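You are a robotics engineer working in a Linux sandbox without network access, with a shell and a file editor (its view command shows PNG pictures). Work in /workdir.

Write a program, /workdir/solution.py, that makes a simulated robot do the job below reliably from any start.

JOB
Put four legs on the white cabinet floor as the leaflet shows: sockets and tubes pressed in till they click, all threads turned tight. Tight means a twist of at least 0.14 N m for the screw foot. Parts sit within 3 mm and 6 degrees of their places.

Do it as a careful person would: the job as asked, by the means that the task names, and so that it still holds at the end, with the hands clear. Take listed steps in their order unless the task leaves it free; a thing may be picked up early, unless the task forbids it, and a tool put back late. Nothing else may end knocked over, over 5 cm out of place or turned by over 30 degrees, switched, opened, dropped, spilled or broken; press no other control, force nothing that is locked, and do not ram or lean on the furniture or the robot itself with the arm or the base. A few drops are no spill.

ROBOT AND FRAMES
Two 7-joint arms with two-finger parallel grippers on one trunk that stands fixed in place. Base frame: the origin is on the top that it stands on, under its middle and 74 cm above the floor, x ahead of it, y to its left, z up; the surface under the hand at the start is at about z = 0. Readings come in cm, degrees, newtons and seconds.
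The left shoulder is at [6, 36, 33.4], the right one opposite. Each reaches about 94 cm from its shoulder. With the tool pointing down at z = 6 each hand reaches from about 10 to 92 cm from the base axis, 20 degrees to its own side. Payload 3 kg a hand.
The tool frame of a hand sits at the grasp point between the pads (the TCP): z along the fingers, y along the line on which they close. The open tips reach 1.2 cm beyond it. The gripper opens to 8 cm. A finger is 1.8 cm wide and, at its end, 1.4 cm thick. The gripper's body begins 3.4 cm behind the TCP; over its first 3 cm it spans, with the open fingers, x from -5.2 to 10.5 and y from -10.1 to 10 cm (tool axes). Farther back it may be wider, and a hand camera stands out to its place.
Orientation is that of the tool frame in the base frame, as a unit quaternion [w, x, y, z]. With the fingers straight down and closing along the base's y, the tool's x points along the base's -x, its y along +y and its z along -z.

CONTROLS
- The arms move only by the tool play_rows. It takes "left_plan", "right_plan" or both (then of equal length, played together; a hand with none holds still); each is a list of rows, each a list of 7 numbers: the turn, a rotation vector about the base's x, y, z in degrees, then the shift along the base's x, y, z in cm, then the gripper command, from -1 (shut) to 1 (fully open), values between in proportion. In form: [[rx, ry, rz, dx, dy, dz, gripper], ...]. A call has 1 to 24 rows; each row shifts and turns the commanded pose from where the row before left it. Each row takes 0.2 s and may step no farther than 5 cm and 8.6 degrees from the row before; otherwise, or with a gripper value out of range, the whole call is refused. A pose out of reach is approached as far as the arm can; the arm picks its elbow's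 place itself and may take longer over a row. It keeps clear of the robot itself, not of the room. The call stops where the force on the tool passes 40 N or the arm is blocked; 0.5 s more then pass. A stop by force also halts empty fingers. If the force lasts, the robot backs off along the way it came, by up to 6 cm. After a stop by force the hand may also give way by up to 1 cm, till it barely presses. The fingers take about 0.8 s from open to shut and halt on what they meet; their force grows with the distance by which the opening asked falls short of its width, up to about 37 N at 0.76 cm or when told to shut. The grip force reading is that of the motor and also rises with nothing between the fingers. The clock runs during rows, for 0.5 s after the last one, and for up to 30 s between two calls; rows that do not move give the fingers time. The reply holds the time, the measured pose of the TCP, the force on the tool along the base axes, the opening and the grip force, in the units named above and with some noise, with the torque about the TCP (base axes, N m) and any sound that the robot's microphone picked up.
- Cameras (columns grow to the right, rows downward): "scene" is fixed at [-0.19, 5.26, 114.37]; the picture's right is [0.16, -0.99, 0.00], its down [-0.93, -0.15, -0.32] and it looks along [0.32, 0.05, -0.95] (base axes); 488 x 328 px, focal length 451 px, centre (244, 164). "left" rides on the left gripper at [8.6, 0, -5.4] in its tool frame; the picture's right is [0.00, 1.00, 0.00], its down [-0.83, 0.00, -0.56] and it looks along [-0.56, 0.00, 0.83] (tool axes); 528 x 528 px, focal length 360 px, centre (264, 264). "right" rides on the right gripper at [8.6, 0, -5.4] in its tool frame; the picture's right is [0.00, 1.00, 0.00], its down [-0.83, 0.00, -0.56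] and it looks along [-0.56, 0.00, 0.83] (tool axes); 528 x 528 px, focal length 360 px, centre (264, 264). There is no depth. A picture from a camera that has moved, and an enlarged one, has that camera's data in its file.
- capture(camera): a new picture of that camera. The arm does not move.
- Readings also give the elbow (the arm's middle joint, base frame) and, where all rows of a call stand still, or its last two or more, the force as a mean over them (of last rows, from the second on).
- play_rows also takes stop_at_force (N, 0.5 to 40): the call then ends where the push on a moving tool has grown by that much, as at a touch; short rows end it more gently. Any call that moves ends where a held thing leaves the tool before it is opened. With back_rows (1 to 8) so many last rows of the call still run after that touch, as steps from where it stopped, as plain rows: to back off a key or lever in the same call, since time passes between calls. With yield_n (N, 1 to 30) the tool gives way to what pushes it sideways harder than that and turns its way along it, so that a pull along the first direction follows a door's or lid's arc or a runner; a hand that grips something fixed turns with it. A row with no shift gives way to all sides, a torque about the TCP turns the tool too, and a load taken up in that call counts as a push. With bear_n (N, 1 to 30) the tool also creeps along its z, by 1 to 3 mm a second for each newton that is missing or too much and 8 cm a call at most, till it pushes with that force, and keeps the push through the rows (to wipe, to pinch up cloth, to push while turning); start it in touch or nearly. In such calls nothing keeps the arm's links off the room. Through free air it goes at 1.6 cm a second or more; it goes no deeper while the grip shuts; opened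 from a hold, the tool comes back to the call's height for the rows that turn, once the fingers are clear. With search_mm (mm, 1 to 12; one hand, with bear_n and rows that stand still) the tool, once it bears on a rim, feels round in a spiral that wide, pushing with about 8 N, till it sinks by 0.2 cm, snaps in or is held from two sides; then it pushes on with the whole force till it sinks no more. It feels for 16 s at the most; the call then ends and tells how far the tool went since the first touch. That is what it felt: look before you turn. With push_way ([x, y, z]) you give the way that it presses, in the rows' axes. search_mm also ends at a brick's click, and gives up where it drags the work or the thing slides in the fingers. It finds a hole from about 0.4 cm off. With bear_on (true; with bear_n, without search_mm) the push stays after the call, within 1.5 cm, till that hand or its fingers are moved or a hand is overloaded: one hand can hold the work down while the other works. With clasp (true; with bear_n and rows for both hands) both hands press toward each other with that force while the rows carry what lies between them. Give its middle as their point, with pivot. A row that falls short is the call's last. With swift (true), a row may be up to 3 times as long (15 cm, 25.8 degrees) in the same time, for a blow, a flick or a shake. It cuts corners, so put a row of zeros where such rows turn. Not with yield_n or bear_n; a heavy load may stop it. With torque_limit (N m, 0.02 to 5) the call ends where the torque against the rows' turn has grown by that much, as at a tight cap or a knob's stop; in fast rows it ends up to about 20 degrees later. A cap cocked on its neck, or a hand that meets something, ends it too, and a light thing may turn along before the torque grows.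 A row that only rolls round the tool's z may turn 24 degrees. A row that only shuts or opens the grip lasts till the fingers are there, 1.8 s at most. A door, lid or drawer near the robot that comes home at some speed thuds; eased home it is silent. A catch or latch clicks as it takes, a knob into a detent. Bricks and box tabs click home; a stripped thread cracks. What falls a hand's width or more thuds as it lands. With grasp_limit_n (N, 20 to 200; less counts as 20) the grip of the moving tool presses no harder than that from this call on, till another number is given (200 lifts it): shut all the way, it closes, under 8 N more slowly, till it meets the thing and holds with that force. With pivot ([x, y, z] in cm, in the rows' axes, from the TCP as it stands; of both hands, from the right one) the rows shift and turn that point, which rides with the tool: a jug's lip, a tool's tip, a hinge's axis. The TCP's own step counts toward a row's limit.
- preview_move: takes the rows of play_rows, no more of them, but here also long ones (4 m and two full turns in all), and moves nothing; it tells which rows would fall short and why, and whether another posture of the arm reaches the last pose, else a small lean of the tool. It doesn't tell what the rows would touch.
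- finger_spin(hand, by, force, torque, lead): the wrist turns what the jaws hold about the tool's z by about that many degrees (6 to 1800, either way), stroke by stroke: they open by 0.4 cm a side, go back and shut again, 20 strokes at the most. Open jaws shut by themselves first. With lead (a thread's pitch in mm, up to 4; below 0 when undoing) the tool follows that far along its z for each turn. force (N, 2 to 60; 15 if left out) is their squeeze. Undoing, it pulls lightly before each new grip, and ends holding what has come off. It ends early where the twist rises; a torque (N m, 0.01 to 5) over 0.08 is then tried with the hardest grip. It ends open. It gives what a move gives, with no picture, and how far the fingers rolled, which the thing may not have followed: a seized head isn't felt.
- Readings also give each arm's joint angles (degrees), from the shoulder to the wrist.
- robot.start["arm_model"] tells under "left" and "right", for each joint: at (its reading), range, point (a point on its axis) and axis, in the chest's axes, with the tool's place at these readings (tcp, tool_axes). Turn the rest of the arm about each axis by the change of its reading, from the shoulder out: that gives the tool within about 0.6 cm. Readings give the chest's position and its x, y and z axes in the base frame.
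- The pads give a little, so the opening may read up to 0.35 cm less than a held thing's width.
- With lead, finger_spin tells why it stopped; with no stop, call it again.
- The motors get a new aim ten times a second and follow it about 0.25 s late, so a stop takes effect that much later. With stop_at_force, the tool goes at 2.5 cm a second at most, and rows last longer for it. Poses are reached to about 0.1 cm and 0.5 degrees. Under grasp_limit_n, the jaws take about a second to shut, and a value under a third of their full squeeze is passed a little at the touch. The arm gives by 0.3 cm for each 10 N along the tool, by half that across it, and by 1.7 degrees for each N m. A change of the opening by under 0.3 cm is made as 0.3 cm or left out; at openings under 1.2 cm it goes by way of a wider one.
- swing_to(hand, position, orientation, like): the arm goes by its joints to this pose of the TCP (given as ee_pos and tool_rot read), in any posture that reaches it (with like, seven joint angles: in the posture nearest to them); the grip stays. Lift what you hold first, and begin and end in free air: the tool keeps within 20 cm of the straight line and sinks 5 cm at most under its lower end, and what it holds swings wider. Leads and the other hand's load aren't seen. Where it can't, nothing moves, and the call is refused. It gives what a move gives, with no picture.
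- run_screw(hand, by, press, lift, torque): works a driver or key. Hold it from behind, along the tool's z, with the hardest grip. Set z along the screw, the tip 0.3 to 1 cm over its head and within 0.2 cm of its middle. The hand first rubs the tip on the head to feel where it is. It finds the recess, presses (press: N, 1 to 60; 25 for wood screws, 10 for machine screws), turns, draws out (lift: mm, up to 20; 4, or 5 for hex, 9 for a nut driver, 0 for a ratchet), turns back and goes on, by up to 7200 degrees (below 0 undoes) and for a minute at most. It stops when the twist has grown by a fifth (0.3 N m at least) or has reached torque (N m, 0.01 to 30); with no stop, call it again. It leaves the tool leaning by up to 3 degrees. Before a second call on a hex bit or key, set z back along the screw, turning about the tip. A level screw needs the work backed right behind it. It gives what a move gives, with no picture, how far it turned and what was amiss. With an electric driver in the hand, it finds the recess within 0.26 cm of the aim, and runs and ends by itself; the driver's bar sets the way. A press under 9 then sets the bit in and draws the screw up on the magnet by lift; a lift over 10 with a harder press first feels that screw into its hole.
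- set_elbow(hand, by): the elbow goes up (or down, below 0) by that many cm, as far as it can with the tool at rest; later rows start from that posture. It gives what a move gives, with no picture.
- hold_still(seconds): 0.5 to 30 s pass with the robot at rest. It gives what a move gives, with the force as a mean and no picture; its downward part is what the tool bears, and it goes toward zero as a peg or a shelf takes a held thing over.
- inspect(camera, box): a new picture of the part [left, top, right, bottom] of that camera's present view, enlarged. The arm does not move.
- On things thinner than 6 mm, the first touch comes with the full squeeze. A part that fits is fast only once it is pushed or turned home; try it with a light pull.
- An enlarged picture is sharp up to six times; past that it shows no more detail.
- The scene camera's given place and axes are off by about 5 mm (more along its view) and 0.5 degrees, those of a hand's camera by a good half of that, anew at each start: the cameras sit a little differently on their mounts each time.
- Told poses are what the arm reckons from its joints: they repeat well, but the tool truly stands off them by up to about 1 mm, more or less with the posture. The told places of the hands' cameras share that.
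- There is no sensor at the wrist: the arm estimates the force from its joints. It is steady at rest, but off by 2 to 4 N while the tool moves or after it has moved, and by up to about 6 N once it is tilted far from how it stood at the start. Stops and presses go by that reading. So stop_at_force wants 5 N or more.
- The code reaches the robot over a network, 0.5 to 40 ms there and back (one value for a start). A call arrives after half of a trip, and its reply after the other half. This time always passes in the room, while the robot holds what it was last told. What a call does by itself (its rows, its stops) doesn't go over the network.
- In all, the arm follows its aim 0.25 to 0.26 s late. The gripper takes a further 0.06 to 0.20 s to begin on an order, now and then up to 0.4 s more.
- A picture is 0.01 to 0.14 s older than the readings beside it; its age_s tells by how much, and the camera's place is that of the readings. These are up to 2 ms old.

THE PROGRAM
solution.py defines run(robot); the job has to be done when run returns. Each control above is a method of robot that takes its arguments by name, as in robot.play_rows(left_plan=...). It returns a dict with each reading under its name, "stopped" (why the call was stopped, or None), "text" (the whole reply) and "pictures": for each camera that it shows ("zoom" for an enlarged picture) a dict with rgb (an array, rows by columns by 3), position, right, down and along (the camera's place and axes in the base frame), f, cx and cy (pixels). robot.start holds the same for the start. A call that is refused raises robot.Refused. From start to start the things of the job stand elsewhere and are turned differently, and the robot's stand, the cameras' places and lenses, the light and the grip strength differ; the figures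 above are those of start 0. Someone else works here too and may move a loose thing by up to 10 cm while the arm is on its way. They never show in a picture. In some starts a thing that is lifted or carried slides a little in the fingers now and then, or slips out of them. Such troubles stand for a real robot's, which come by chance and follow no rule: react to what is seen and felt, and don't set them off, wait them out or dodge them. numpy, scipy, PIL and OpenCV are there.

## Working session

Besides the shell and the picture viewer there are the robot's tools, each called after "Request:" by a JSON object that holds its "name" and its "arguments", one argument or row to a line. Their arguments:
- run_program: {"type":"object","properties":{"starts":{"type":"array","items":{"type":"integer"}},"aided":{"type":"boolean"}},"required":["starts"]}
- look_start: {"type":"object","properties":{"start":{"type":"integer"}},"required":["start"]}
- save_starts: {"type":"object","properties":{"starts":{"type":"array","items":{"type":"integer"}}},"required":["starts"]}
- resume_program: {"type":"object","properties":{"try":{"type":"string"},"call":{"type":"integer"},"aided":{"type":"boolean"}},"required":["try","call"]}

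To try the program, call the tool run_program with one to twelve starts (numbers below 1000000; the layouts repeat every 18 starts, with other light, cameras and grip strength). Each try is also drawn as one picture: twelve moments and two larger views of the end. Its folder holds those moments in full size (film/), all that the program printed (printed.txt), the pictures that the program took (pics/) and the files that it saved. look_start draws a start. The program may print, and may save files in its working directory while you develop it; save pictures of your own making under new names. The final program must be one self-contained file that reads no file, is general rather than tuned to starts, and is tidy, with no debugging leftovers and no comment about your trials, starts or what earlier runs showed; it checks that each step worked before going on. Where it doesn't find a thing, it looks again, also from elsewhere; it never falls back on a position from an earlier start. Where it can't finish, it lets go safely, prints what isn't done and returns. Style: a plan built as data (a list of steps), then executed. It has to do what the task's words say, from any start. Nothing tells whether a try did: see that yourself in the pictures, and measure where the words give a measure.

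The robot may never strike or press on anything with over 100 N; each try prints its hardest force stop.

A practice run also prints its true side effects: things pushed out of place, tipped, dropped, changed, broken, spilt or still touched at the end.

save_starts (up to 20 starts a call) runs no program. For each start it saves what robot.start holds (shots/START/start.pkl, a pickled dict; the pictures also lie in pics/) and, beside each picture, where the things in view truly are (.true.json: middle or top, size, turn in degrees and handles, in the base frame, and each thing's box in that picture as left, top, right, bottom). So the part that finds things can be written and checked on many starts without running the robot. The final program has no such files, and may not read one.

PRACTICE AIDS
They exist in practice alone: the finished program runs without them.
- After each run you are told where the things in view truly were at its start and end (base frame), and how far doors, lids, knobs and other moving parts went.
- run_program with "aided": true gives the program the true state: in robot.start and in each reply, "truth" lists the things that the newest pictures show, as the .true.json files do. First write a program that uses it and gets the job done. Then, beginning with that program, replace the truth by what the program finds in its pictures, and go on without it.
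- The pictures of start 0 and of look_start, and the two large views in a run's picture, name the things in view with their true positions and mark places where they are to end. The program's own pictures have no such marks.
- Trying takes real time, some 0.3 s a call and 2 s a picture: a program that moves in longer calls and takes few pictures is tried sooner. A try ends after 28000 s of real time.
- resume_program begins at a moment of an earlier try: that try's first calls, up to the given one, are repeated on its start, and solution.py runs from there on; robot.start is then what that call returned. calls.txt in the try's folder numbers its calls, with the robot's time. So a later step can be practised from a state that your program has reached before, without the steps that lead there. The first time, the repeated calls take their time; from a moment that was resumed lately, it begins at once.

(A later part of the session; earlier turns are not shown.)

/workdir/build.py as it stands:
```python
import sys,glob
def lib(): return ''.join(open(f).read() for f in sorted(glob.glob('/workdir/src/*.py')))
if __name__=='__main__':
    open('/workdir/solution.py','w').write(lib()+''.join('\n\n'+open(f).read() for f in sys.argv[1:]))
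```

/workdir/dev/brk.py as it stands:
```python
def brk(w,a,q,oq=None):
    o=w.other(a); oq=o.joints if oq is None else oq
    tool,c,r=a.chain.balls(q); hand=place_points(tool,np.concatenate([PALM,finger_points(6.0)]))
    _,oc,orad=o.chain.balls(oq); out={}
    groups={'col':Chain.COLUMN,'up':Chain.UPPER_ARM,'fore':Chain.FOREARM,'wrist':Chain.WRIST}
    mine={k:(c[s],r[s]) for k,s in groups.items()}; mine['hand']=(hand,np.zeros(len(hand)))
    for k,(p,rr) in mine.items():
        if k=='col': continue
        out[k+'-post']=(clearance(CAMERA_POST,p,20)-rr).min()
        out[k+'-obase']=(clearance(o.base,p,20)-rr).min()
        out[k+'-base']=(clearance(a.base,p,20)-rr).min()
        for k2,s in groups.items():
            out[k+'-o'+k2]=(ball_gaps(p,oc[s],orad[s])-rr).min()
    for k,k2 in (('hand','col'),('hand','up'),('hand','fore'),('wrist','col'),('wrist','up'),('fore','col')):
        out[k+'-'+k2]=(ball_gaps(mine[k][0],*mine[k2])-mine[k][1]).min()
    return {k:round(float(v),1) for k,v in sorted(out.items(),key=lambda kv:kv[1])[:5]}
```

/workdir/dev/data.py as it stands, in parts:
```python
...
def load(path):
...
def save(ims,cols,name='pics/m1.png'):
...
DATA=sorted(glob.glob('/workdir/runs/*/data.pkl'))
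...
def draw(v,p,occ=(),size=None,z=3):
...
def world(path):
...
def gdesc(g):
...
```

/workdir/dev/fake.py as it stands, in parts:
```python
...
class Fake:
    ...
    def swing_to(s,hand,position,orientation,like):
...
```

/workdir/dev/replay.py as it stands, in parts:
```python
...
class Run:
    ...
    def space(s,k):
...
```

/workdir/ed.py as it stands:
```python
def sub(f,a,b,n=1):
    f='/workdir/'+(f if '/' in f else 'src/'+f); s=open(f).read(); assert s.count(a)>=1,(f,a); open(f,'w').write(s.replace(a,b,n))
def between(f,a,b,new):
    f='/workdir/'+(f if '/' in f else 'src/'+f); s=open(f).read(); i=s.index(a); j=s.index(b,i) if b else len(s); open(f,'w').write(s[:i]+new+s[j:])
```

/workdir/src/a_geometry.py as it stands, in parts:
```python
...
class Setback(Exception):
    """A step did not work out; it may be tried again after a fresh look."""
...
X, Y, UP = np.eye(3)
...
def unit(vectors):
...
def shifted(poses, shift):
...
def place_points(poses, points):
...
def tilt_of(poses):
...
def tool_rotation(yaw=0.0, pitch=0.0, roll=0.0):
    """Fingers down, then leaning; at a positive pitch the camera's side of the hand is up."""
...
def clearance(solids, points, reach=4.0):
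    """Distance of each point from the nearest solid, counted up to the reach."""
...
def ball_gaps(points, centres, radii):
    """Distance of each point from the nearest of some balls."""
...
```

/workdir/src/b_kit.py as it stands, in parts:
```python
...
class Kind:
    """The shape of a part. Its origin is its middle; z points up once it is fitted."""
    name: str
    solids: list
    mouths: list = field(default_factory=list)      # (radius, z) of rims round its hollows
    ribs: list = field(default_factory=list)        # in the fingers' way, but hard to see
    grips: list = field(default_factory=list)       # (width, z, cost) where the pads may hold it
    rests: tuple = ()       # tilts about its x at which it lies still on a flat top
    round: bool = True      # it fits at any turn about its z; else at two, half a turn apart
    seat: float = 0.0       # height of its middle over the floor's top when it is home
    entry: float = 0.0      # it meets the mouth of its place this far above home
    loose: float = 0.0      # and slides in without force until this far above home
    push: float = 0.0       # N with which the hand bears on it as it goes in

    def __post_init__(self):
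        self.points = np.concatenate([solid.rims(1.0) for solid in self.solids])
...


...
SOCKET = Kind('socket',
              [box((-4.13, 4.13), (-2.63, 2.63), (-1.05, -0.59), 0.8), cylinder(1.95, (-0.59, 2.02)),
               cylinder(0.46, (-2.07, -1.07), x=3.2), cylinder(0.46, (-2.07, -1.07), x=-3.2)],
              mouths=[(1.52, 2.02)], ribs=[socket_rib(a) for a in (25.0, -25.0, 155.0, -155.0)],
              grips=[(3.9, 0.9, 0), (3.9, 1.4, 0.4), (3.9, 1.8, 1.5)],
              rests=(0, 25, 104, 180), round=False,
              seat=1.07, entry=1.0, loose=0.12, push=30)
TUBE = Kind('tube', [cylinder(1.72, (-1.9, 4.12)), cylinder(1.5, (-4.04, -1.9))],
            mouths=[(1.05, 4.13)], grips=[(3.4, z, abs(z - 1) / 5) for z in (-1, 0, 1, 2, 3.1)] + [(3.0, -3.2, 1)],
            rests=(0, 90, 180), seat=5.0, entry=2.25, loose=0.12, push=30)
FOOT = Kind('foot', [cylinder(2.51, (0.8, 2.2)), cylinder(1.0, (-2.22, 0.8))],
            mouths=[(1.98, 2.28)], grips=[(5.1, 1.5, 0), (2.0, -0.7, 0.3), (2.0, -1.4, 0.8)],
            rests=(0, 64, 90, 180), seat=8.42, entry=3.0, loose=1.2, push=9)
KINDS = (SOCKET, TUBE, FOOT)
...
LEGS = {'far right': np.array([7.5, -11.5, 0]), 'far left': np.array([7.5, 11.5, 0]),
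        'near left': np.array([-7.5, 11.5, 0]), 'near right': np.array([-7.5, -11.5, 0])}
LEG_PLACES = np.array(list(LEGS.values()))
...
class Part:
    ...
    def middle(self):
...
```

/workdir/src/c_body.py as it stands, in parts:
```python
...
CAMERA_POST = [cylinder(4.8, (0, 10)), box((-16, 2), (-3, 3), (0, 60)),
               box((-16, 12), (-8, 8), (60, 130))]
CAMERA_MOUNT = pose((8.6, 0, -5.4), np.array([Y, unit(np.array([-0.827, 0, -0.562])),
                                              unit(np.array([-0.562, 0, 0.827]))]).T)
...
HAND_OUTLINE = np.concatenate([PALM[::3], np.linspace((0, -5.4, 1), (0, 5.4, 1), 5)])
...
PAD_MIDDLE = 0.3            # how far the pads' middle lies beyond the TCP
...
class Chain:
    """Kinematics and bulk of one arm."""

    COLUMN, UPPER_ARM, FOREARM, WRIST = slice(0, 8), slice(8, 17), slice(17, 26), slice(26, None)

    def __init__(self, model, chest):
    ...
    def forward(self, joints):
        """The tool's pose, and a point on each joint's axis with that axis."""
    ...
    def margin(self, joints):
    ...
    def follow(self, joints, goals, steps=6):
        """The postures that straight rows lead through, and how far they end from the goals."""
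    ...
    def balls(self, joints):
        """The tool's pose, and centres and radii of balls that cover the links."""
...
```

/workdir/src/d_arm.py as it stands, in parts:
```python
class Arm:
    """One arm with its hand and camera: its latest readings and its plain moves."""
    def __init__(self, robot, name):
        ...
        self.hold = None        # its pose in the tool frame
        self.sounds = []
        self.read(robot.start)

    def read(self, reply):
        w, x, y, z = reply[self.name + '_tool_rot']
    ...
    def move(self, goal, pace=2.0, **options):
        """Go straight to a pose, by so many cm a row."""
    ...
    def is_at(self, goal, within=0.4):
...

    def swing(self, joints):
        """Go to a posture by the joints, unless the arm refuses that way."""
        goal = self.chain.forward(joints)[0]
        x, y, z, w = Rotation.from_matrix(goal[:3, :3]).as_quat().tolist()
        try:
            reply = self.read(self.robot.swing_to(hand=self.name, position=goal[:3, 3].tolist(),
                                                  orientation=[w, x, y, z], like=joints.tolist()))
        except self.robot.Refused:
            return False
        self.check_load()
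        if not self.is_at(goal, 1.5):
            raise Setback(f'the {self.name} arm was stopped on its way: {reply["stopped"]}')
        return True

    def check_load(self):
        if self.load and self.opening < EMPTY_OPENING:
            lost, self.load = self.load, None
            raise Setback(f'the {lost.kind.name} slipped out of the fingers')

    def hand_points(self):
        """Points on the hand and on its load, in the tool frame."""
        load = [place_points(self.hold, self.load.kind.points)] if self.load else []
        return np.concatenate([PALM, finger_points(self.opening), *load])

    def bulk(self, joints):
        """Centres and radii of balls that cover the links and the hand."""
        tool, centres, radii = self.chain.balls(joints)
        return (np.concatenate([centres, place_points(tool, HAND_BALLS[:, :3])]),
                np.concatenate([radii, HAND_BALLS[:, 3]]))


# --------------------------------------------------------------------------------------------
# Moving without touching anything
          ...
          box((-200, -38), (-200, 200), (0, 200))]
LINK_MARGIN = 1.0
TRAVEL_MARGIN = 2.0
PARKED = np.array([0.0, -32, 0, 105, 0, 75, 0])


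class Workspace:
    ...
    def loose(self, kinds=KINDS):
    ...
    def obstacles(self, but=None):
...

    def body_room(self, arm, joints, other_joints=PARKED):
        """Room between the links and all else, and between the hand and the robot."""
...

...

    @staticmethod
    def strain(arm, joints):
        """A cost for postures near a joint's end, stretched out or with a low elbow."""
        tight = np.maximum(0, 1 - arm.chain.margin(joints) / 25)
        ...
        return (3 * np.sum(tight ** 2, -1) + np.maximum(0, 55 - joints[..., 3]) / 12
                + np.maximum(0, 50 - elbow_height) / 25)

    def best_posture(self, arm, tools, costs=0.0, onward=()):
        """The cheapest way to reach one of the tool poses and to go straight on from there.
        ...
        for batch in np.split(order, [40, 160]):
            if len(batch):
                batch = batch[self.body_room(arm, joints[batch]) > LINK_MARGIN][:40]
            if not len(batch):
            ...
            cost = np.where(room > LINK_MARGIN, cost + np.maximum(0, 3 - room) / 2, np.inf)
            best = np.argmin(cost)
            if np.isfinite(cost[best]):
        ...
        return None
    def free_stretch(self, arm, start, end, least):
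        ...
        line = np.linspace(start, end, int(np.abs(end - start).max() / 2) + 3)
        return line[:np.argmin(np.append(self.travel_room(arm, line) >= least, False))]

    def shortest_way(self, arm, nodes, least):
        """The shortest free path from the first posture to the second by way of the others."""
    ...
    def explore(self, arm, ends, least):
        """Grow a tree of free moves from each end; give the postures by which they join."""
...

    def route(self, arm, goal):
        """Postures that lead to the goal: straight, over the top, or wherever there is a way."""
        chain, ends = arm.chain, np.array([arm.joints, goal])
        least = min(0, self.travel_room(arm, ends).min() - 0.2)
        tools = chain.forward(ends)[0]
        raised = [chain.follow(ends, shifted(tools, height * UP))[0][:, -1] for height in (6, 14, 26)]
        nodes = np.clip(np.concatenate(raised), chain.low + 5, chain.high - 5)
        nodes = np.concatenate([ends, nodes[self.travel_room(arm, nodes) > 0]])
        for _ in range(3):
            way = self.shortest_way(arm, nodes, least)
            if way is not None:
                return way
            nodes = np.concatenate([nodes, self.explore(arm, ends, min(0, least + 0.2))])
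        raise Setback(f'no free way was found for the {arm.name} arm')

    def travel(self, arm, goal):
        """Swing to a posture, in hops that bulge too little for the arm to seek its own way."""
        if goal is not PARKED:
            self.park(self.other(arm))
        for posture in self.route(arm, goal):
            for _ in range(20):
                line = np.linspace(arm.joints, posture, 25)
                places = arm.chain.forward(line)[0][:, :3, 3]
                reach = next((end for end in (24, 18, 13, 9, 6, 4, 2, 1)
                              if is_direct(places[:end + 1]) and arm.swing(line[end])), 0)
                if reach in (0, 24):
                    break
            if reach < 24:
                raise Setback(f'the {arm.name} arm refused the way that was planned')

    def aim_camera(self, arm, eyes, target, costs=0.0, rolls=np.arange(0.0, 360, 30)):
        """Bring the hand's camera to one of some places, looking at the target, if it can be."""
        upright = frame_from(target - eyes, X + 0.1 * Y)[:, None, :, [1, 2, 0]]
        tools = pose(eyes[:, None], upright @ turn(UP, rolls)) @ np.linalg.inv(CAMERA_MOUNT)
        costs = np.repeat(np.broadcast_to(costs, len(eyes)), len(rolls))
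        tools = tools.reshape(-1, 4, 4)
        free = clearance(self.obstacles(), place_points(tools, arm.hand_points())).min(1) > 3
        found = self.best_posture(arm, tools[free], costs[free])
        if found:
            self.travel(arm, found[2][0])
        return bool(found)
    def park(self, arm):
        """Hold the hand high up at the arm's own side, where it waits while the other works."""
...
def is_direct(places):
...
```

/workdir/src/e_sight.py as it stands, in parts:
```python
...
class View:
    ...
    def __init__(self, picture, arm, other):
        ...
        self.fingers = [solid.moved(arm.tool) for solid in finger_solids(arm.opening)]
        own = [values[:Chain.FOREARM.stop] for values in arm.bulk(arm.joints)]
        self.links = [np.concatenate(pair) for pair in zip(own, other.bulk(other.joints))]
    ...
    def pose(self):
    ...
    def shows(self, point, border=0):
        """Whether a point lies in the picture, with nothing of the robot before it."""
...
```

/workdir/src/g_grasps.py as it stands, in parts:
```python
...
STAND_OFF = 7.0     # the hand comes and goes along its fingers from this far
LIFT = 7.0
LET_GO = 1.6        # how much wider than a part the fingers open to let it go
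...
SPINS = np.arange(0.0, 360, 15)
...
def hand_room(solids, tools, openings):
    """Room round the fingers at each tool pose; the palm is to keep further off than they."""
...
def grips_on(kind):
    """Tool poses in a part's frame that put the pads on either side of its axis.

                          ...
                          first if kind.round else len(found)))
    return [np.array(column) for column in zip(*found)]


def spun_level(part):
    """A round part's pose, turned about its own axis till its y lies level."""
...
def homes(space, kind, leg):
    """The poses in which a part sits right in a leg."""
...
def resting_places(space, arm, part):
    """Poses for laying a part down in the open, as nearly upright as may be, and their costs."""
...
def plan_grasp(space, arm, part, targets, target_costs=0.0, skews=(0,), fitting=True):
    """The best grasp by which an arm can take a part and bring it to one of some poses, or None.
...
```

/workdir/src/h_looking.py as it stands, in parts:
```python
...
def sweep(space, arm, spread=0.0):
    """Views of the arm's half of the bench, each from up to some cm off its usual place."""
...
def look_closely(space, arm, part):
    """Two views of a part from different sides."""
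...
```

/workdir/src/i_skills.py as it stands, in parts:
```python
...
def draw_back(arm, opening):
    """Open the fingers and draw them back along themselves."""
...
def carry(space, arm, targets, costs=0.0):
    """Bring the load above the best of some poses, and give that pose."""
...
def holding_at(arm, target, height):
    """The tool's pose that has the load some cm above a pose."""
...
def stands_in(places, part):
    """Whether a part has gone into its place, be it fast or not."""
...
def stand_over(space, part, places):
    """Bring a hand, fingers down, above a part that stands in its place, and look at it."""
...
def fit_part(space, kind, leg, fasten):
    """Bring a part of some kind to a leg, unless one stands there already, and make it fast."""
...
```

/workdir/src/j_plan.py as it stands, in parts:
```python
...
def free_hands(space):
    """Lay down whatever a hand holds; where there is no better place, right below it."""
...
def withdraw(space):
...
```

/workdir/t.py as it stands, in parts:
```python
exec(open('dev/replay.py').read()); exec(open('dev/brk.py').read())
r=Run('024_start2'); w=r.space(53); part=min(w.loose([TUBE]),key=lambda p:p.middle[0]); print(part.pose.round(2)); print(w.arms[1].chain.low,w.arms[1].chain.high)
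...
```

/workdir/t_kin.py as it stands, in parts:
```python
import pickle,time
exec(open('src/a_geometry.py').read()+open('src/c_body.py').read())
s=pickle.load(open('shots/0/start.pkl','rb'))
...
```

```bash
cd /workdir && cp -r src src_bak024 && cat > /tmp/e1.py <<'E'
from ed import *
sub('d_arm.py',"""        self.sounds = []
        self.read(robot.start)""","""        self.sounds = []
        self.trail = []         # postures that it has swung through
        self.refused = []       # postures that it would not swing to
        self.read(robot.start)""")
between('d_arm.py','    def swing(self, joints):','    def check_load','''    def swing(self, joints):
        """Go to a posture by the joints, unless the arm refuses that way."""
        goal = self.chain.forward(joints)[0]
        x, y, z, w = Rotation.from_matrix(goal[:3, :3]).as_quat().tolist()
        try:
            reply = self.robot.swing_to(hand=self.name, position=goal[:3, 3].tolist(),
                                        orientation=[w, x, y, z], like=joints.tolist())
        except self.robot.Refused:
            return False
        self.trail.append(self.joints)
        self.read(reply)
        self.check_load()
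        if not self.is_at(goal, 1.5):
            raise Setback(f'the {self.name} arm was stopped on its way: {reply["stopped"]}')
        return True

    def hop_to(self, posture):
        """Swing along a line in joint space, in hops that bulge too little for the arm to seek
        its own way. The answer tells whether the arm has kept to that line up to its end."""
        for _ in range(20):
            line = np.linspace(self.joints, posture, 25)
            places = self.chain.forward(line)[0][:, :3, 3]
            ends = [end for end in (24, 18, 13, 9, 6, 3) if is_direct(places[:end + 1])] or [1]
            reach = next((end for end in ends if self.swing(line[end])), None)
            if not reach or np.abs(self.joints - line[reach]).max() > 20:
                self.refused.append(line[reach or ends[-1]])
                break
            if reach == 24:
                return True
        return False

''')
between('d_arm.py','LINK_MARGIN = 1.0','PARKED =','''TRAVEL_MARGIN = 2.0
WAYS_OUT = 4 * unit(np.array([way for way in itertools.product((-1, 0, 1), repeat=3) if any(way)]))
''')
between('d_arm.py','    def body_room','    @staticmethod','''    def body_room(self, arm, joints, other_joints=PARKED, swinging=True):
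        """How much more room the links have, and the hand beside the robot, than they need.

        The robot's own guard stops a few cm short of its body, and swings keep off the post.
        """
        other = self.other(arm)
        tool, centres, radii = arm.chain.balls(joints)
        hand, other_arm = place_points(tool, HAND_OUTLINE), other.bulk(other_joints)
        (links, sizes), (wrist, girths), trunk, limb = (
            (centres[..., span, :], radii[span])
            for span in (Chain.MOVING, Chain.WRIST, Chain.TRUNK, Chain.LIMB))
        gaps = [clearance(self.obstacles(), links, reach=10) - sizes - 1,
                clearance(CAMERA_POST, links, reach=12) - sizes - (3.3 if swinging else 1),
                clearance(arm.base + other.base, links, reach=12) - sizes - 3.2,
                clearance(arm.base + CAMERA_POST, hand, reach=6) - 3,
                clearance(other.base, hand, reach=7) - 4.4,
                ball_gaps(links, *other_arm) - sizes - 3.2,
                ball_gaps(hand, *other_arm) - 4.6,
                ball_gaps(hand, *limb) - 4,
                ball_gaps(wrist, *trunk) - girths - 3.2]
        if swinging and arm.refused:
            gaps.append(np.abs(joints[..., None, :] - arm.refused).max(-1) / 4 - 2)
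        return np.min([gap.min(-1) for gap in gaps], axis=0)

    def travel_room(self, arm, joints):
        """The spare room of the hand and of the body, for swinging through each posture."""
        hand = place_points(arm.chain.forward(joints)[0], arm.hand_points())
        return np.stack([clearance(self.obstacles(), hand).min(-1) - TRAVEL_MARGIN,
                         self.body_room(arm, joints, self.other(arm).joints)], -1)

''')
sub('d_arm.py','''        """A cost for postures near a joint's end, stretched out or with a low elbow."""''','''        """A cost for postures near a joint's end, stretched, leaning back or with a low elbow."""''')
sub('d_arm.py','''                + np.maximum(0, 50 - elbow_height) / 25)''','''                + np.maximum(0, -50 - joints[..., 1]) / 12 + np.maximum(0, 50 - elbow_height) / 25)''')
between('d_arm.py','            if len(batch):\n                batch = batch[self','            best = np.argmin(cost)','''            room = self.body_room(arm, joints[batch]) if len(batch) else batch
            batch, room = batch[room > 0][:40], room[room > 0][:40]
            if not len(batch):
                continue
            stops, cost = [joints[batch]], total[batch]
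            for goals in onward:
                path, miss = arm.chain.follow(stops[0], goals[which[batch]])
                fine = (miss < 0.1) & (arm.chain.margin(path).min((1, 2)) > 4)
                on_the_way = self.body_room(arm, path[:, 1::2], swinging=False).min(1)
                room = np.minimum(room, np.where(fine, on_the_way, -1))
                cost = cost + (self.strain(arm, path).max(1) / 2
                               + np.abs(path[:, -1] - stops[0]).max(1) / 60)
                stops.append(path[:, -1])
            cost = np.where(room > 0, cost + np.maximum(0, 2 - room) / 1.5, np.inf)
''')
sub('d_arm.py','''        return line[:np.argmin(np.append(self.travel_room(arm, line) >= least, False))]''','''        free = np.all(self.travel_room(arm, line) >= least, axis=1)
        return line[:np.argmin(np.append(free, False))]''')
between('d_arm.py','    def route(self','    def aim_camera','''    def route(self, arm, goal):
        """Postures that lead to the goal: straight, over the top, or wherever there is a way."""
        chain, ends = arm.chain, np.array([arm.joints, goal])
        least = np.minimum(0, self.travel_room(arm, ends).min(0) - 0.2)
        tools = chain.forward(ends)[0]
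        raised = [chain.follow(ends, shifted(tools, height * UP))[0][:, -1] for height in (6, 14, 26)]
        nodes = np.clip(np.vstack(raised + arm.trail[-8:]), chain.low + 5, chain.high - 5)
        nodes = np.concatenate([ends, nodes[np.all(self.travel_room(arm, nodes) >= least, axis=1)]])
        for _ in range(3):
            way = self.shortest_way(arm, nodes, least)
            if way is not None:
                return way
            nodes = np.concatenate([nodes, self.explore(arm, ends, np.minimum(0, least + 0.15))])
        raise Setback(f'no free way was found for the {arm.name} arm')

    def ease(self, arm):
        """While the arm is too cramped to swing, shift the hand toward where it has more room."""
        for _ in range(4):
            now = self.travel_room(arm, arm.joints)
            if now[1] > -0.2:
                break
            goals = shifted(arm.tool, WAYS_OUT)
            path, miss = arm.chain.follow(np.tile(arm.joints, (len(goals), 1)), goals)
            hand, body = self.travel_room(arm, path).T
            fine = ((miss < 0.1) & (arm.chain.margin(path[:, -1]).min(1) > 2)
                    & (hand.min(0) > min(0, now[0] - 0.2)) & (body[-1] > now[1]))
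            if not fine.any():
                break
            arm.move(goals[np.argmax(np.where(fine, body[-1], -np.inf))], stop_at_force=15)

    def travel(self, arm, goal):
        """Swing to a posture, by another way if the arm refuses one."""
        if goal is not PARKED:
            self.park(self.other(arm))
        for _ in range(4):
            self.ease(arm)
            if all(arm.hop_to(posture) for posture in self.route(arm, goal)):
                return
        raise Setback(f'the {arm.name} arm refused the ways that were planned')

''')
sub('c_body.py',"    COLUMN, UPPER_ARM, FOREARM, WRIST = slice(0, 8), slice(8, 17), slice(17, 26), slice(26, None)","""    # Its balls: up to the elbow, up to the wrist, from the shoulder on, from the wrist on.
    TRUNK, LIMB, MOVING, WRIST = slice(17), slice(26), slice(8, None), slice(26, None)""")
sub('e_sight.py','values[:Chain.FOREARM.stop]','values[Chain.LIMB]')
sub('dev/brk.py',"{'col':Chain.COLUMN,'up':Chain.UPPER_ARM,'fore':Chain.FOREARM,'wrist':Chain.WRIST}","{'col':slice(8),'up':slice(8,17),'fore':slice(17,26),'wrist':Chain.WRIST}")
E
python /tmp/e1.py; cat t_plan.py; cat dev/data.py | head -60
```

```text
import build; exec(build.lib()); exec(open('dev/data.py').read())
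for path in [DATA[int(i)] for i in sys.argv[1:]]:
    w=world(path); print(path[-18:],w.floor[:3,3])
    for kind in KINDS:
        ps=[p for p in w.parts if p.kind is kind]; ps.sort(key=lambda p:(p.middle[1]>w.floor[1,3],p.middle[0]))
        for p,leg in zip(ps,LEG_PLACES[[0,2,1,3]]):
            t0=time.time(); gs=[plan_grasp(w,a,p,homes(w,kind,leg)) for a in w.arms]; t1=time.time(); extra=''
            if not any(g and g.cost<9 for g in gs):
                pass
                extra+=' aside '+str([gdesc(plan_grasp(w,a,p,*resting_places(w,a,p),fitting=False)) for a in w.arms])
                if "['-', '-']" in extra: extra+=' skew '+str([gdesc(plan_grasp(w,a,p,*resting_places(w,a,p),fitting=False,skews=(-40,-20,20,40))) for a in w.arms])
            if extra or kind is TUBE and tilt_of(p.pose)>20: print('  ',kind.name,p.middle.round(1),round(tilt_of(p.pose)),' | '.join(map(gdesc,gs)),'%.1fs'%(t1-t0),extra,'%.1fs'%(time.time()-t1) if extra else '')
            p.pose=homes(w,kind,leg)[0]; p.fitted=True
import pickle, glob, time, sys
from PIL import Image
class Stub:
    class Refused(Exception): pass
def load(path):
    d=pickle.load(open(path,'rb')); r=Stub(); r.start=d['start']; w=Workspace(r); views=[]
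    for e in d['log']:
        for a,q,T,o in zip(w.arms,e['joints'],e['tools'],e['openings']): a.joints,a.tool,a.opening=q,T,o
        a=w.arms[e['arm']=='right']; p=dict(e['picture']); p['rgb']=cv2.imdecode(p['rgb'],1)
        v=View(p,a,w.other(a)); v.e=e; v.tag=e['tag']; views.append(v)
    return w,views
def truths(views,name=None):
    out=[]
    for v in views:
        for t in v.e['truth'] or []:
            if (name in t['name'] if name else t['name'].split()[-1] in('socket','tube','foot')) and all(np.linalg.norm(np.subtract(t['centre'],u['centre']))>1.5 for u in out): out.append(t)
    return out
def save(ims,cols,name='pics/m1.png'):
    ims=[np.clip(i,0,255).astype(np.uint8) for i in ims]; ims=[i if i.ndim==3 else np.dstack([i]*3) for i in ims]
    while len(ims)%cols: ims.append(ims[0]*0)
    Image.fromarray(np.vstack([np.hstack(ims[i:i+cols]) for i in range(0,len(ims),cols)])).save(name)
DATA=sorted(glob.glob('/workdir/runs/*/data.pkl'))
np.set_printoptions(suppress=True,precision=2,linewidth=170)
def prep(path,close=True):
    w,views=load(path)
    sv=[v for v in views if v.tag!='close']
    fl=find_floor(views[0]); fl,err=calibrate(sv,fl); w.floor=fl
    for arm in w.arms: arm.white=white_of([v for v in sv if v.arm is arm],fl)
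    t0=time.time()
    for v in sv: v.rate_pixels(fl)
    t1=time.time(); w.leaflet=find_leaflet(sv,fl); t2=time.time()
    for v in sv: v.rate_pixels(fl,leaflet=w.leaflet)
    w.bench=find_bench(sv,fl)
    for v in (views if close else sv): v.rate_pixels(fl,w.bench,w.leaflet)
    w.furniture=[s.moved(fl) for s in [FLOOR,BOARD]+HOLDERS+BRACKETS]+w.leaflet; w.screen=screen_at(w.bench.high[1]+5.5)
    w.times=(t1-t0,t2-t1)
    return w,views
def terr(p,ts):
    t=min(ts,key=lambda t:np.linalg.norm(p.middle-t['centre']))
    return t,p.middle-t['centre'],tilt_of(p.pose)-t['tilt']
def draw(v,p,occ=(),size=None,z=3):
    c=v.project(p.middle); h=size or int(6.5*v.focal/np.linalg.norm(v.eye-p.middle)); z=330/(2*h)
    M=np.array([[z,0,165-z*c[0]],[0,z,165-z*c[1]]]); im=cv2.warpAffine(255*np.clip(v.rgb/255,0,1)**0.6,M,(330,330),flags=cv2.INTER_CUBIC)
    o=Outline(p,v,list(occ))
    if len(o.points):
        px=v.project(place_points(p.pose,o.points))*z+M[:,2]
        for q,out in zip(px,o.outer): cv2.circle(im,tuple(np.round(q*8).astype(int)),8,(255,0,0) if out else (0,255,255),-1,shift=3)
    return im
def world(path):
    d=pickle.load(open('dev/worlds.pkl','rb'))[path]; r=Stub(); r.start=d['start']; w=Workspace(r); S=lambda v:Solid(v['pose'],v['half'],v['rounding'])
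    w.floor=d['floor']; w.bench=S(d['bench']); w.screen=screen_at(w.bench.high[1]+5.5)
    w.furniture=[s.moved(w.floor) for s in [FLOOR,BOARD]+HOLDERS+BRACKETS]+[S(v) for v in d['leaflet']]
    w.parts=[Part([k for k in KINDS if k.name==n][0],P) for n,P in d['parts']]
    for p in w.parts: p.pose=grounded(p,w.furniture)
    for a in w.arms: a.joints=PARKED.copy(); a.tool=a.chain.forward(a.joints)[0]
    return w
def gdesc(g):
    if not g: return '-'
    T=g.part.pose@g.tool; G=np.linalg.inv(g.hold); k=np.hypot(*G[:2,3])/max(np.hypot(*G[:2,2]),1e-6) if np.hypot(*G[:2,2])>0.01 else .3
    return 'c%.1f z%.1f s%.1f p%d slant%d o%.1f'%(g.cost,G[2,3]+k*G[2,2],k-.3,round(angle_between(G[:3,2],-UP)*np.sign(G[2,0]+1e-6)),round(angle_between(T[:3,2],-UP)),g.opening)
```

```bash
cd /workdir && cat > t_dry.py <<'E'
import build; exec(build.lib()); exec(open('dev/data.py').read())
N=dict(hops=0,ease=0)
def swing(self,q):
    self.trail.append(self.joints); N['hops']+=1; setq(self,q); return True
def setq(a,q):
    a.joints=q; a.tool=a.chain.forward(q)[0]
    if a.load: a.load.pose=a.tool@a.hold
def move(self,goal,**k):
    if sys._getframe(1).f_code.co_name=='ease': N['ease']+=1
    path,miss=self.chain.follow(self.joints[None],goal[None]); setq(self,path[0,-1])
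def open_to(self,wd): self.opening=wd
Arm.swing=swing; Arm.move=move; Arm.open_to=open_to
class V: pass
def take_view(space,arm): v=V(); v.eye=(arm.tool@CAMERA_MOUNT)[:3,3]; return v
def recognise(*a): return True
def look_at_load(*a): return 0
def check_in_place(*a): pass
def pick_up(space,g):
    a=g.arm; a.move(g.part.pose@g.tool); a.opening=g.width; a.load,a.hold=g.part,g.hold; a.move(shifted(a.tool,LIFT*UP))
    if g.cost>7 or not g.fitting: print('   ',g.part.kind.name,g.part.middle.round(),g.arm.name,gdesc(g),'' if g.fitting else 'ASIDE',flush=True)
    N['cost']=N.get('cost',0)+g.cost
def put_in(space,arm,places):
    part=arm.load; t=carry(space,arm,places); arm.move(holding_at(arm,t,0)); draw_back(arm,arm.opening+LET_GO); part.pose=t; part.fitted=part.kind is not FOOT; return part
def fasten(space,part,places):
    a=stand_over(space,part,places); part.fitted=True; N['screw']=N.get('screw','')+a.name[0]
for i in sys.argv[1:]:
    path=DATA[int(i)]; w=world(path); print(i,path[-18:-9],w.floor[:2,3].round(),flush=True); t0=time.time(); N.clear(); N.update(hops=0,ease=0)
    try:
        for a in w.arms: n=len(sweep(w,a)); N['views']=N.get('views',0)+n
        for kind in KINDS:
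            for leg in LEGS.values():
                for attempt in range(3):
                    try: fit_part(w,kind,leg,fasten); break
                    except Setback as e: print('   SETBACK',kind.name,leg,e); free_hands(w)
        for name,leg in LEGS.items(): look_closely(w,w.arms[int(leg[1]<0)],[p for p in w.parts if p.kind is TUBE and stands_in(homes(w,TUBE,leg),p)][0])
        withdraw(w)
    except Setback as e: print('   FAIL',e)
    print('   ',{k:round(v,1) if not isinstance(v,str) else v for k,v in N.items()},'%.0fs'%(time.time()-t0),flush=True)
E
cat > /tmp/e2.py <<'E'
from ed import *
between('i_skills.py','    options = [(space.best_posture(arm, tools, onward','    arm.open_to(8)\n    check_in_place','''    for arm in sorted(space.arms, key=lambda arm: -arm.chain.side * top[1]):
        found = space.best_posture(arm, tools, onward=[shifted(tools, -STAND_OFF * UP)])
        if found:
            break
    else:
        raise Setback(f'no hand can be brought over the {part.kind.name}')
    space.travel(arm, found[2][0])
''')
E
python /tmp/e2.py; python -c "
import pickle,glob
print([p[-18:-9] for p in sorted(glob.glob('/workdir/runs/*/data.pkl'))], len(pickle.load(open('dev/worlds.pkl','rb'))))"; (export OMP_NUM_THREADS=1; timeout 560 python t_dry.py 0 1 2 3 4 5 > /tmp/d1.txt 2>&1 & timeout 560 python t_dry.py 6 7 8 9 10 11 > /tmp/d2.txt 2>&1; wait); cat /tmp/d1.txt /tmp/d2.txt
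```

```text
['0_start12', '0_start13', '0_start14', '0_start15', '0_start17', '20_start2', '20_start7', '20_start9'] 8
0 0_start12 [34. 12.]
   SETBACK socket [ -7.5 -11.5   0. ] no socket lies so that it can be grasped
   SETBACK socket [ -7.5 -11.5   0. ] no socket lies so that it can be grasped
   SETBACK socket [ -7.5 -11.5   0. ] no socket lies so that it can be grasped
    tube [38. 41. 10.] left c8.3 z1.0 s0.5 p75 slant33 o4.4 
    tube [40. -8. 10.] right c13.9 z2.0 s0.9 p-60 slant151 o4.4 ASIDE
    {'hops': 137, 'ease': 0, 'views': 10, 'cost': np.float64(48.4), 'screw': 'llrl'} 38s
1 0_start13 [34.  2.]
    socket [ 21. -35.  11.] left c8.8 z1.8 s0.5 p-45 slant26 o6.1 ASIDE
    tube [42. 24. 11.] right c7.5 z3.1 s0.5 p90 slant30 o5.6 
    foot [31. 56.  9.] left c7.2 z-1.4 s-0.0 p-120 slant59 o4.2 ASIDE
    foot [57. 50.  9.] left c4.1 z1.5 s0.0 p-90 slant180 o7.3 ASIDE
    {'hops': 142, 'ease': 0, 'views': 10, 'cost': np.float64(50.1), 'screw': 'rllr'} 57s
2 0_start14 [34. 12.]
    tube [28. 69.  9.] left c10.8 z-3.2 s0.5 p120 slant41 o4.0 ASIDE
    {'hops': 132, 'ease': 0, 'views': 10, 'cost': np.float64(36.1), 'screw': 'llrl'} 47s
3 0_start15 [34. 12.]
    tube [ 40. -18.  10.] left c10.1 z2.0 s0.5 p90 slant1 o4.4 
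    tube [44. 42. 10.] left c7.3 z-1.0 s0.0 p-90 slant180 o4.4 ASIDE
    {'hops': 141, 'ease': 0, 'views': 10, 'cost': np.float64(47.6), 'screw': 'llrl'} 47s
4 0_start17 [34. 12.]
    tube [34. -8. 10.] right c7.6 z1.0 s0.0 p90 slant2 o4.4 ASIDE
    foot [62. 45.  9.] left c7.3 z-1.4 s-0.0 p-120 slant60 o4.2 ASIDE
    {'hops': 129, 'ease': 0, 'views': 10, 'cost': np.float64(47.1), 'screw': 'llrl'} 46s
5 20_start2 [29.  2.]
    tube [ 38. -31.  10.] left c6.4 z-3.2 s0.0 p-90 slant178 o5.2 ASIDE
    tube [  2. -23.   9.] right c15.5 z2.0 s0.5 p90 slant30 o4.4 ASIDE
    tube [16. 48.  9.] left c11.8 z3.1 s0.5 p-45 slant122 o5.3 ASIDE
    {'hops': 158, 'ease': 1, 'views': 10, 'cost': np.float64(67.3), 'screw': 'rlrr'} 105s
6 20_start7 [34. -8.]
    tube [ 26. -28.  10.] right c17.6 z-3.2 s0.5 p75 slant35 o4.8 ASIDE
    {'hops': 138, 'ease': 0, 'views': 10, 'cost': np.float64(49.5), 'screw': 'rlll'} 54s
7 20_start9 [34.  2.]
    tube [42. 33. 10.] right c7.8 z2.0 s0.0 p90 slant2 o4.4 
    foot [ 54. -53.   9.] right c6.7 z-1.4 s-0.0 p-120 slant59 o4.2 ASIDE
    {'hops': 131, 'ease': 0, 'views': 10, 'cost': np.float64(42.5), 'screw': 'rllr'} 43s
Traceback (most recent call last):
  File "/workdir/t_dry.py", line 27, in <module>
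    path=DATA[int(i)]; w=world(path); print(i,path[-18:-9],w.floor[:2,3].round(),flush=True); t0=time.time(); N.clear(); N.update(hops=0,ease=0)
         ~~~~^^^^^^^^
IndexError: list index out of range
```

```bash
cd /workdir && cat > t.py <<'E'
exec(open('dev/replay.py').read()); exec(open('dev/brk.py').read())
w=world(DATA[0])
for p in w.loose([SOCKET]):
    print(p.middle,tilt_of(p.pose).round(),p.pose[:3,0],p.pose[:3,2])
    for leg in LEG_PLACES[2:]:
        print('   ',[gdesc(plan_grasp(w,a,p,homes(w,SOCKET,leg))) for a in w.arms])
    print('    aside',[gdesc(plan_grasp(w,a,p,*resting_places(w,a,p),fitting=False)) for a in w.arms])
for p in w.parts: print(p.kind.name,p.middle,tilt_of(p.pose).round())
ww,views=load(DATA[0]); 
p=max(w.loose([SOCKET]),key=lambda p:tilt_of(p.pose))
vs=sorted([v for v in views if v.shows(p.middle,60)],key=lambda v:np.linalg.norm(v.eye-p.middle))[:3]
save([draw(v,p,size=int(13*v.focal/np.linalg.norm(v.eye-p.middle))) for v in vs],3)
E
python t.py
```

```text
[28.08 36.46  3.6 ] 1.0 [1.   0.   0.01] [-0.01  0.01  1.  ]
    ['c6.2 z1.4 s0.0 p30 slant29 o6.1', 'c2.3 z0.9 s0.0 p15 slant15 o6.1']
    ['c4.2 z0.9 s0.0 p30 slant30 o6.1', 'c2.3 z0.9 s0.0 p15 slant15 o6.1']
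    aside ['c5.0 z0.9 s0.0 p30 slant30 o6.1', 'c3.4 z1.4 s0.0 p15 slant14 o6.1']
[28.1  46.88  3.62] 1.0 [ 1.   -0.    0.01] [-0.01 -0.    1.  ]
    ['c5.8 z0.9 s0.0 p30 slant29 o6.1', 'c5.4 z1.4 s0.0 p30 slant30 o6.1']
    ['c3.0 z1.4 s0.0 p30 slant29 o6.1', 'c4.8 z1.4 s0.0 p30 slant30 o6.1']
    aside ['c3.9 z1.4 s0.0 p30 slant29 o6.1', 'c6.2 z1.4 s0.0 p30 slant30 o6.1']
[ 27.92 -12.53   3.57] 0.0 [ 1. -0.  0.] [-0. -0.  1.]
    ['c5.9 z0.9 s0.0 p0 slant0 o6.1', 'c2.1 z0.9 s0.0 p30 slant30 o6.1']
    ['c1.6 z0.9 s0.0 p0 slant0 o6.1', 'c2.0 z0.9 s0.0 p30 slant30 o6.1']
    aside ['c2.6 z0.9 s0.0 p0 slant0 o6.1', 'c2.8 z0.9 s0.0 p30 slant30 o6.1']
[ 14.31 -19.86   2.4 ] 105.0 [-0.46 -0.89  0.  ] [-0.86  0.45 -0.25]
    ['-', '-']
    ['-', '-']
    aside ['-', '-']
socket [28.08 36.46  3.6 ] 1.0
socket [28.1  46.88  3.62] 1.0
socket [ 27.92 -12.53   3.57] 0.0
socket [ 14.31 -19.86   2.4 ] 105.0
tube [38.41 40.65  3.23] 90.0
tube [37.98 53.79  3.26] 88.0
tube [39.95 -8.5   3.22] 91.0
tube [ 40.85 -29.42   3.24] 91.0
foot [45.96 39.69  3.74] 1.0
foot [46.46 54.24  3.73] 1.0
foot [ 46.69 -17.87   3.74] 1.0
foot [ 47.47 -29.39   3.74] 1.0
```

View /workdir/pics/m1.png

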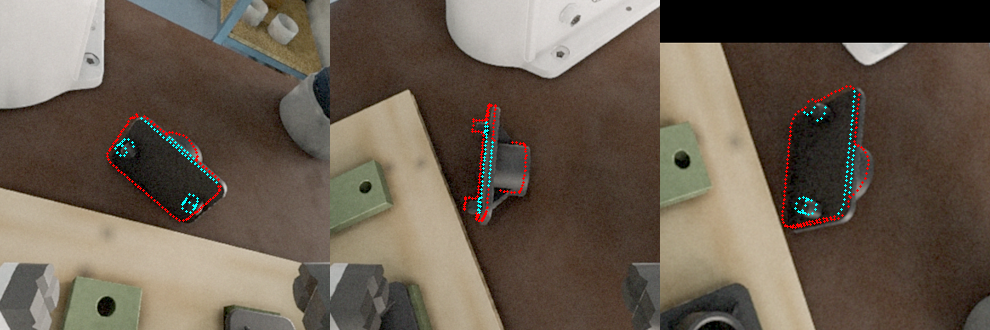

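```bash
cd /workdir && cat > /tmp/e3.py <<'E'
from ed import *
sub('b_kit.py',"""    rests: tuple = ()  ""","""    pinches: list = field(default_factory=list)     # (width, z, radius) for holding it end to end
    rests: tuple = ()  """)
sub('b_kit.py',"""(3.9, 1.8, 1.5)],
""","""(3.9, 1.8, 1.5)], pinches=[(3.05, 0.5, 1.7)],
""")
sub('g_grasps.py','''    return [np.array(column) for column in zip(*found)]


def spun_level''','''    for (width, z, radius), roll in itertools.product(kind.pinches, (90.0, -90.0)):
        rotations = tool_rotation(SPINS, 0.0, roll)
        tools = pose(z * UP - (PAD_MIDDLE + radius) * rotations[..., 2], rotations)
        for tool in tools[hand_room(kind.solids + kind.ribs, tools, width + 0.3) > 0.1]:
            found.append((tool, np.linalg.inv(tool), width, 3, len(found)))
    return [np.array(column) for column in zip(*found)]


def spun_level''')
sub('g_grasps.py',"put the pads on either side of its axis.","put the pads on either side of its axis, or on its ends.")
E
python /tmp/e3.py; cat > t.py <<'E'
exec(open('dev/replay.py').read()); exec(open('dev/brk.py').read())
w=world(DATA[0]); g=grips_on(SOCKET); print(len(g[0]),(g[2]<3.5).sum())
p=max(w.loose([SOCKET]),key=lambda p:tilt_of(p.pose))
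for a in w.arms:
    gr=plan_grasp(w,a,p,*resting_places(w,a,p),fitting=False); print(gdesc(gr),gr and (gr.width,gr.posture.round(),brk(w,a,gr.posture)))
E
python t.py; OMP_NUM_THREADS=1 python t_dry.py 0
```

```text
1196 40
c11.3 z0.5 s1.7 p90 slant33 o5.2 (np.float64(3.05), array([  15.,   38.,   52.,  133., -127.,   10., -123.]), {'hand-post': 3.9, 'wrist-post': 4.0, 'hand-ocol': 9.9, 'up-post': 10.9, 'hand-obase': 11.6})
c11.3 z0.5 s1.7 p90 slant47 o5.2 (np.float64(3.05), array([-11.,  48.,  73., 148., -43.,  84.,  53.]), {'hand-post': 4.0, 'wrist-post': 5.7, 'hand-fore': 9.6, 'fore-post': 10.6, 'fore-col': 11.4})
0 0_start12 [34. 12.]
    socket [ 14. -20.   9.] right c11.3 z0.5 s1.7 p90 slant47 o5.2 ASIDE
    socket [ 60. -37.   9.] right c5.1 z1.4 s-0.0 p-60 slant44 o6.1 ASIDE
    tube [38. 41. 10.] left c8.3 z1.0 s0.5 p75 slant33 o4.4 
    tube [40. -8. 10.] right c13.9 z2.0 s0.9 p-60 slant151 o4.4 ASIDE
    {'hops': 150, 'ease': 0, 'views': 10, 'cost': np.float64(66.4), 'screw': 'llrl'} 42s
```

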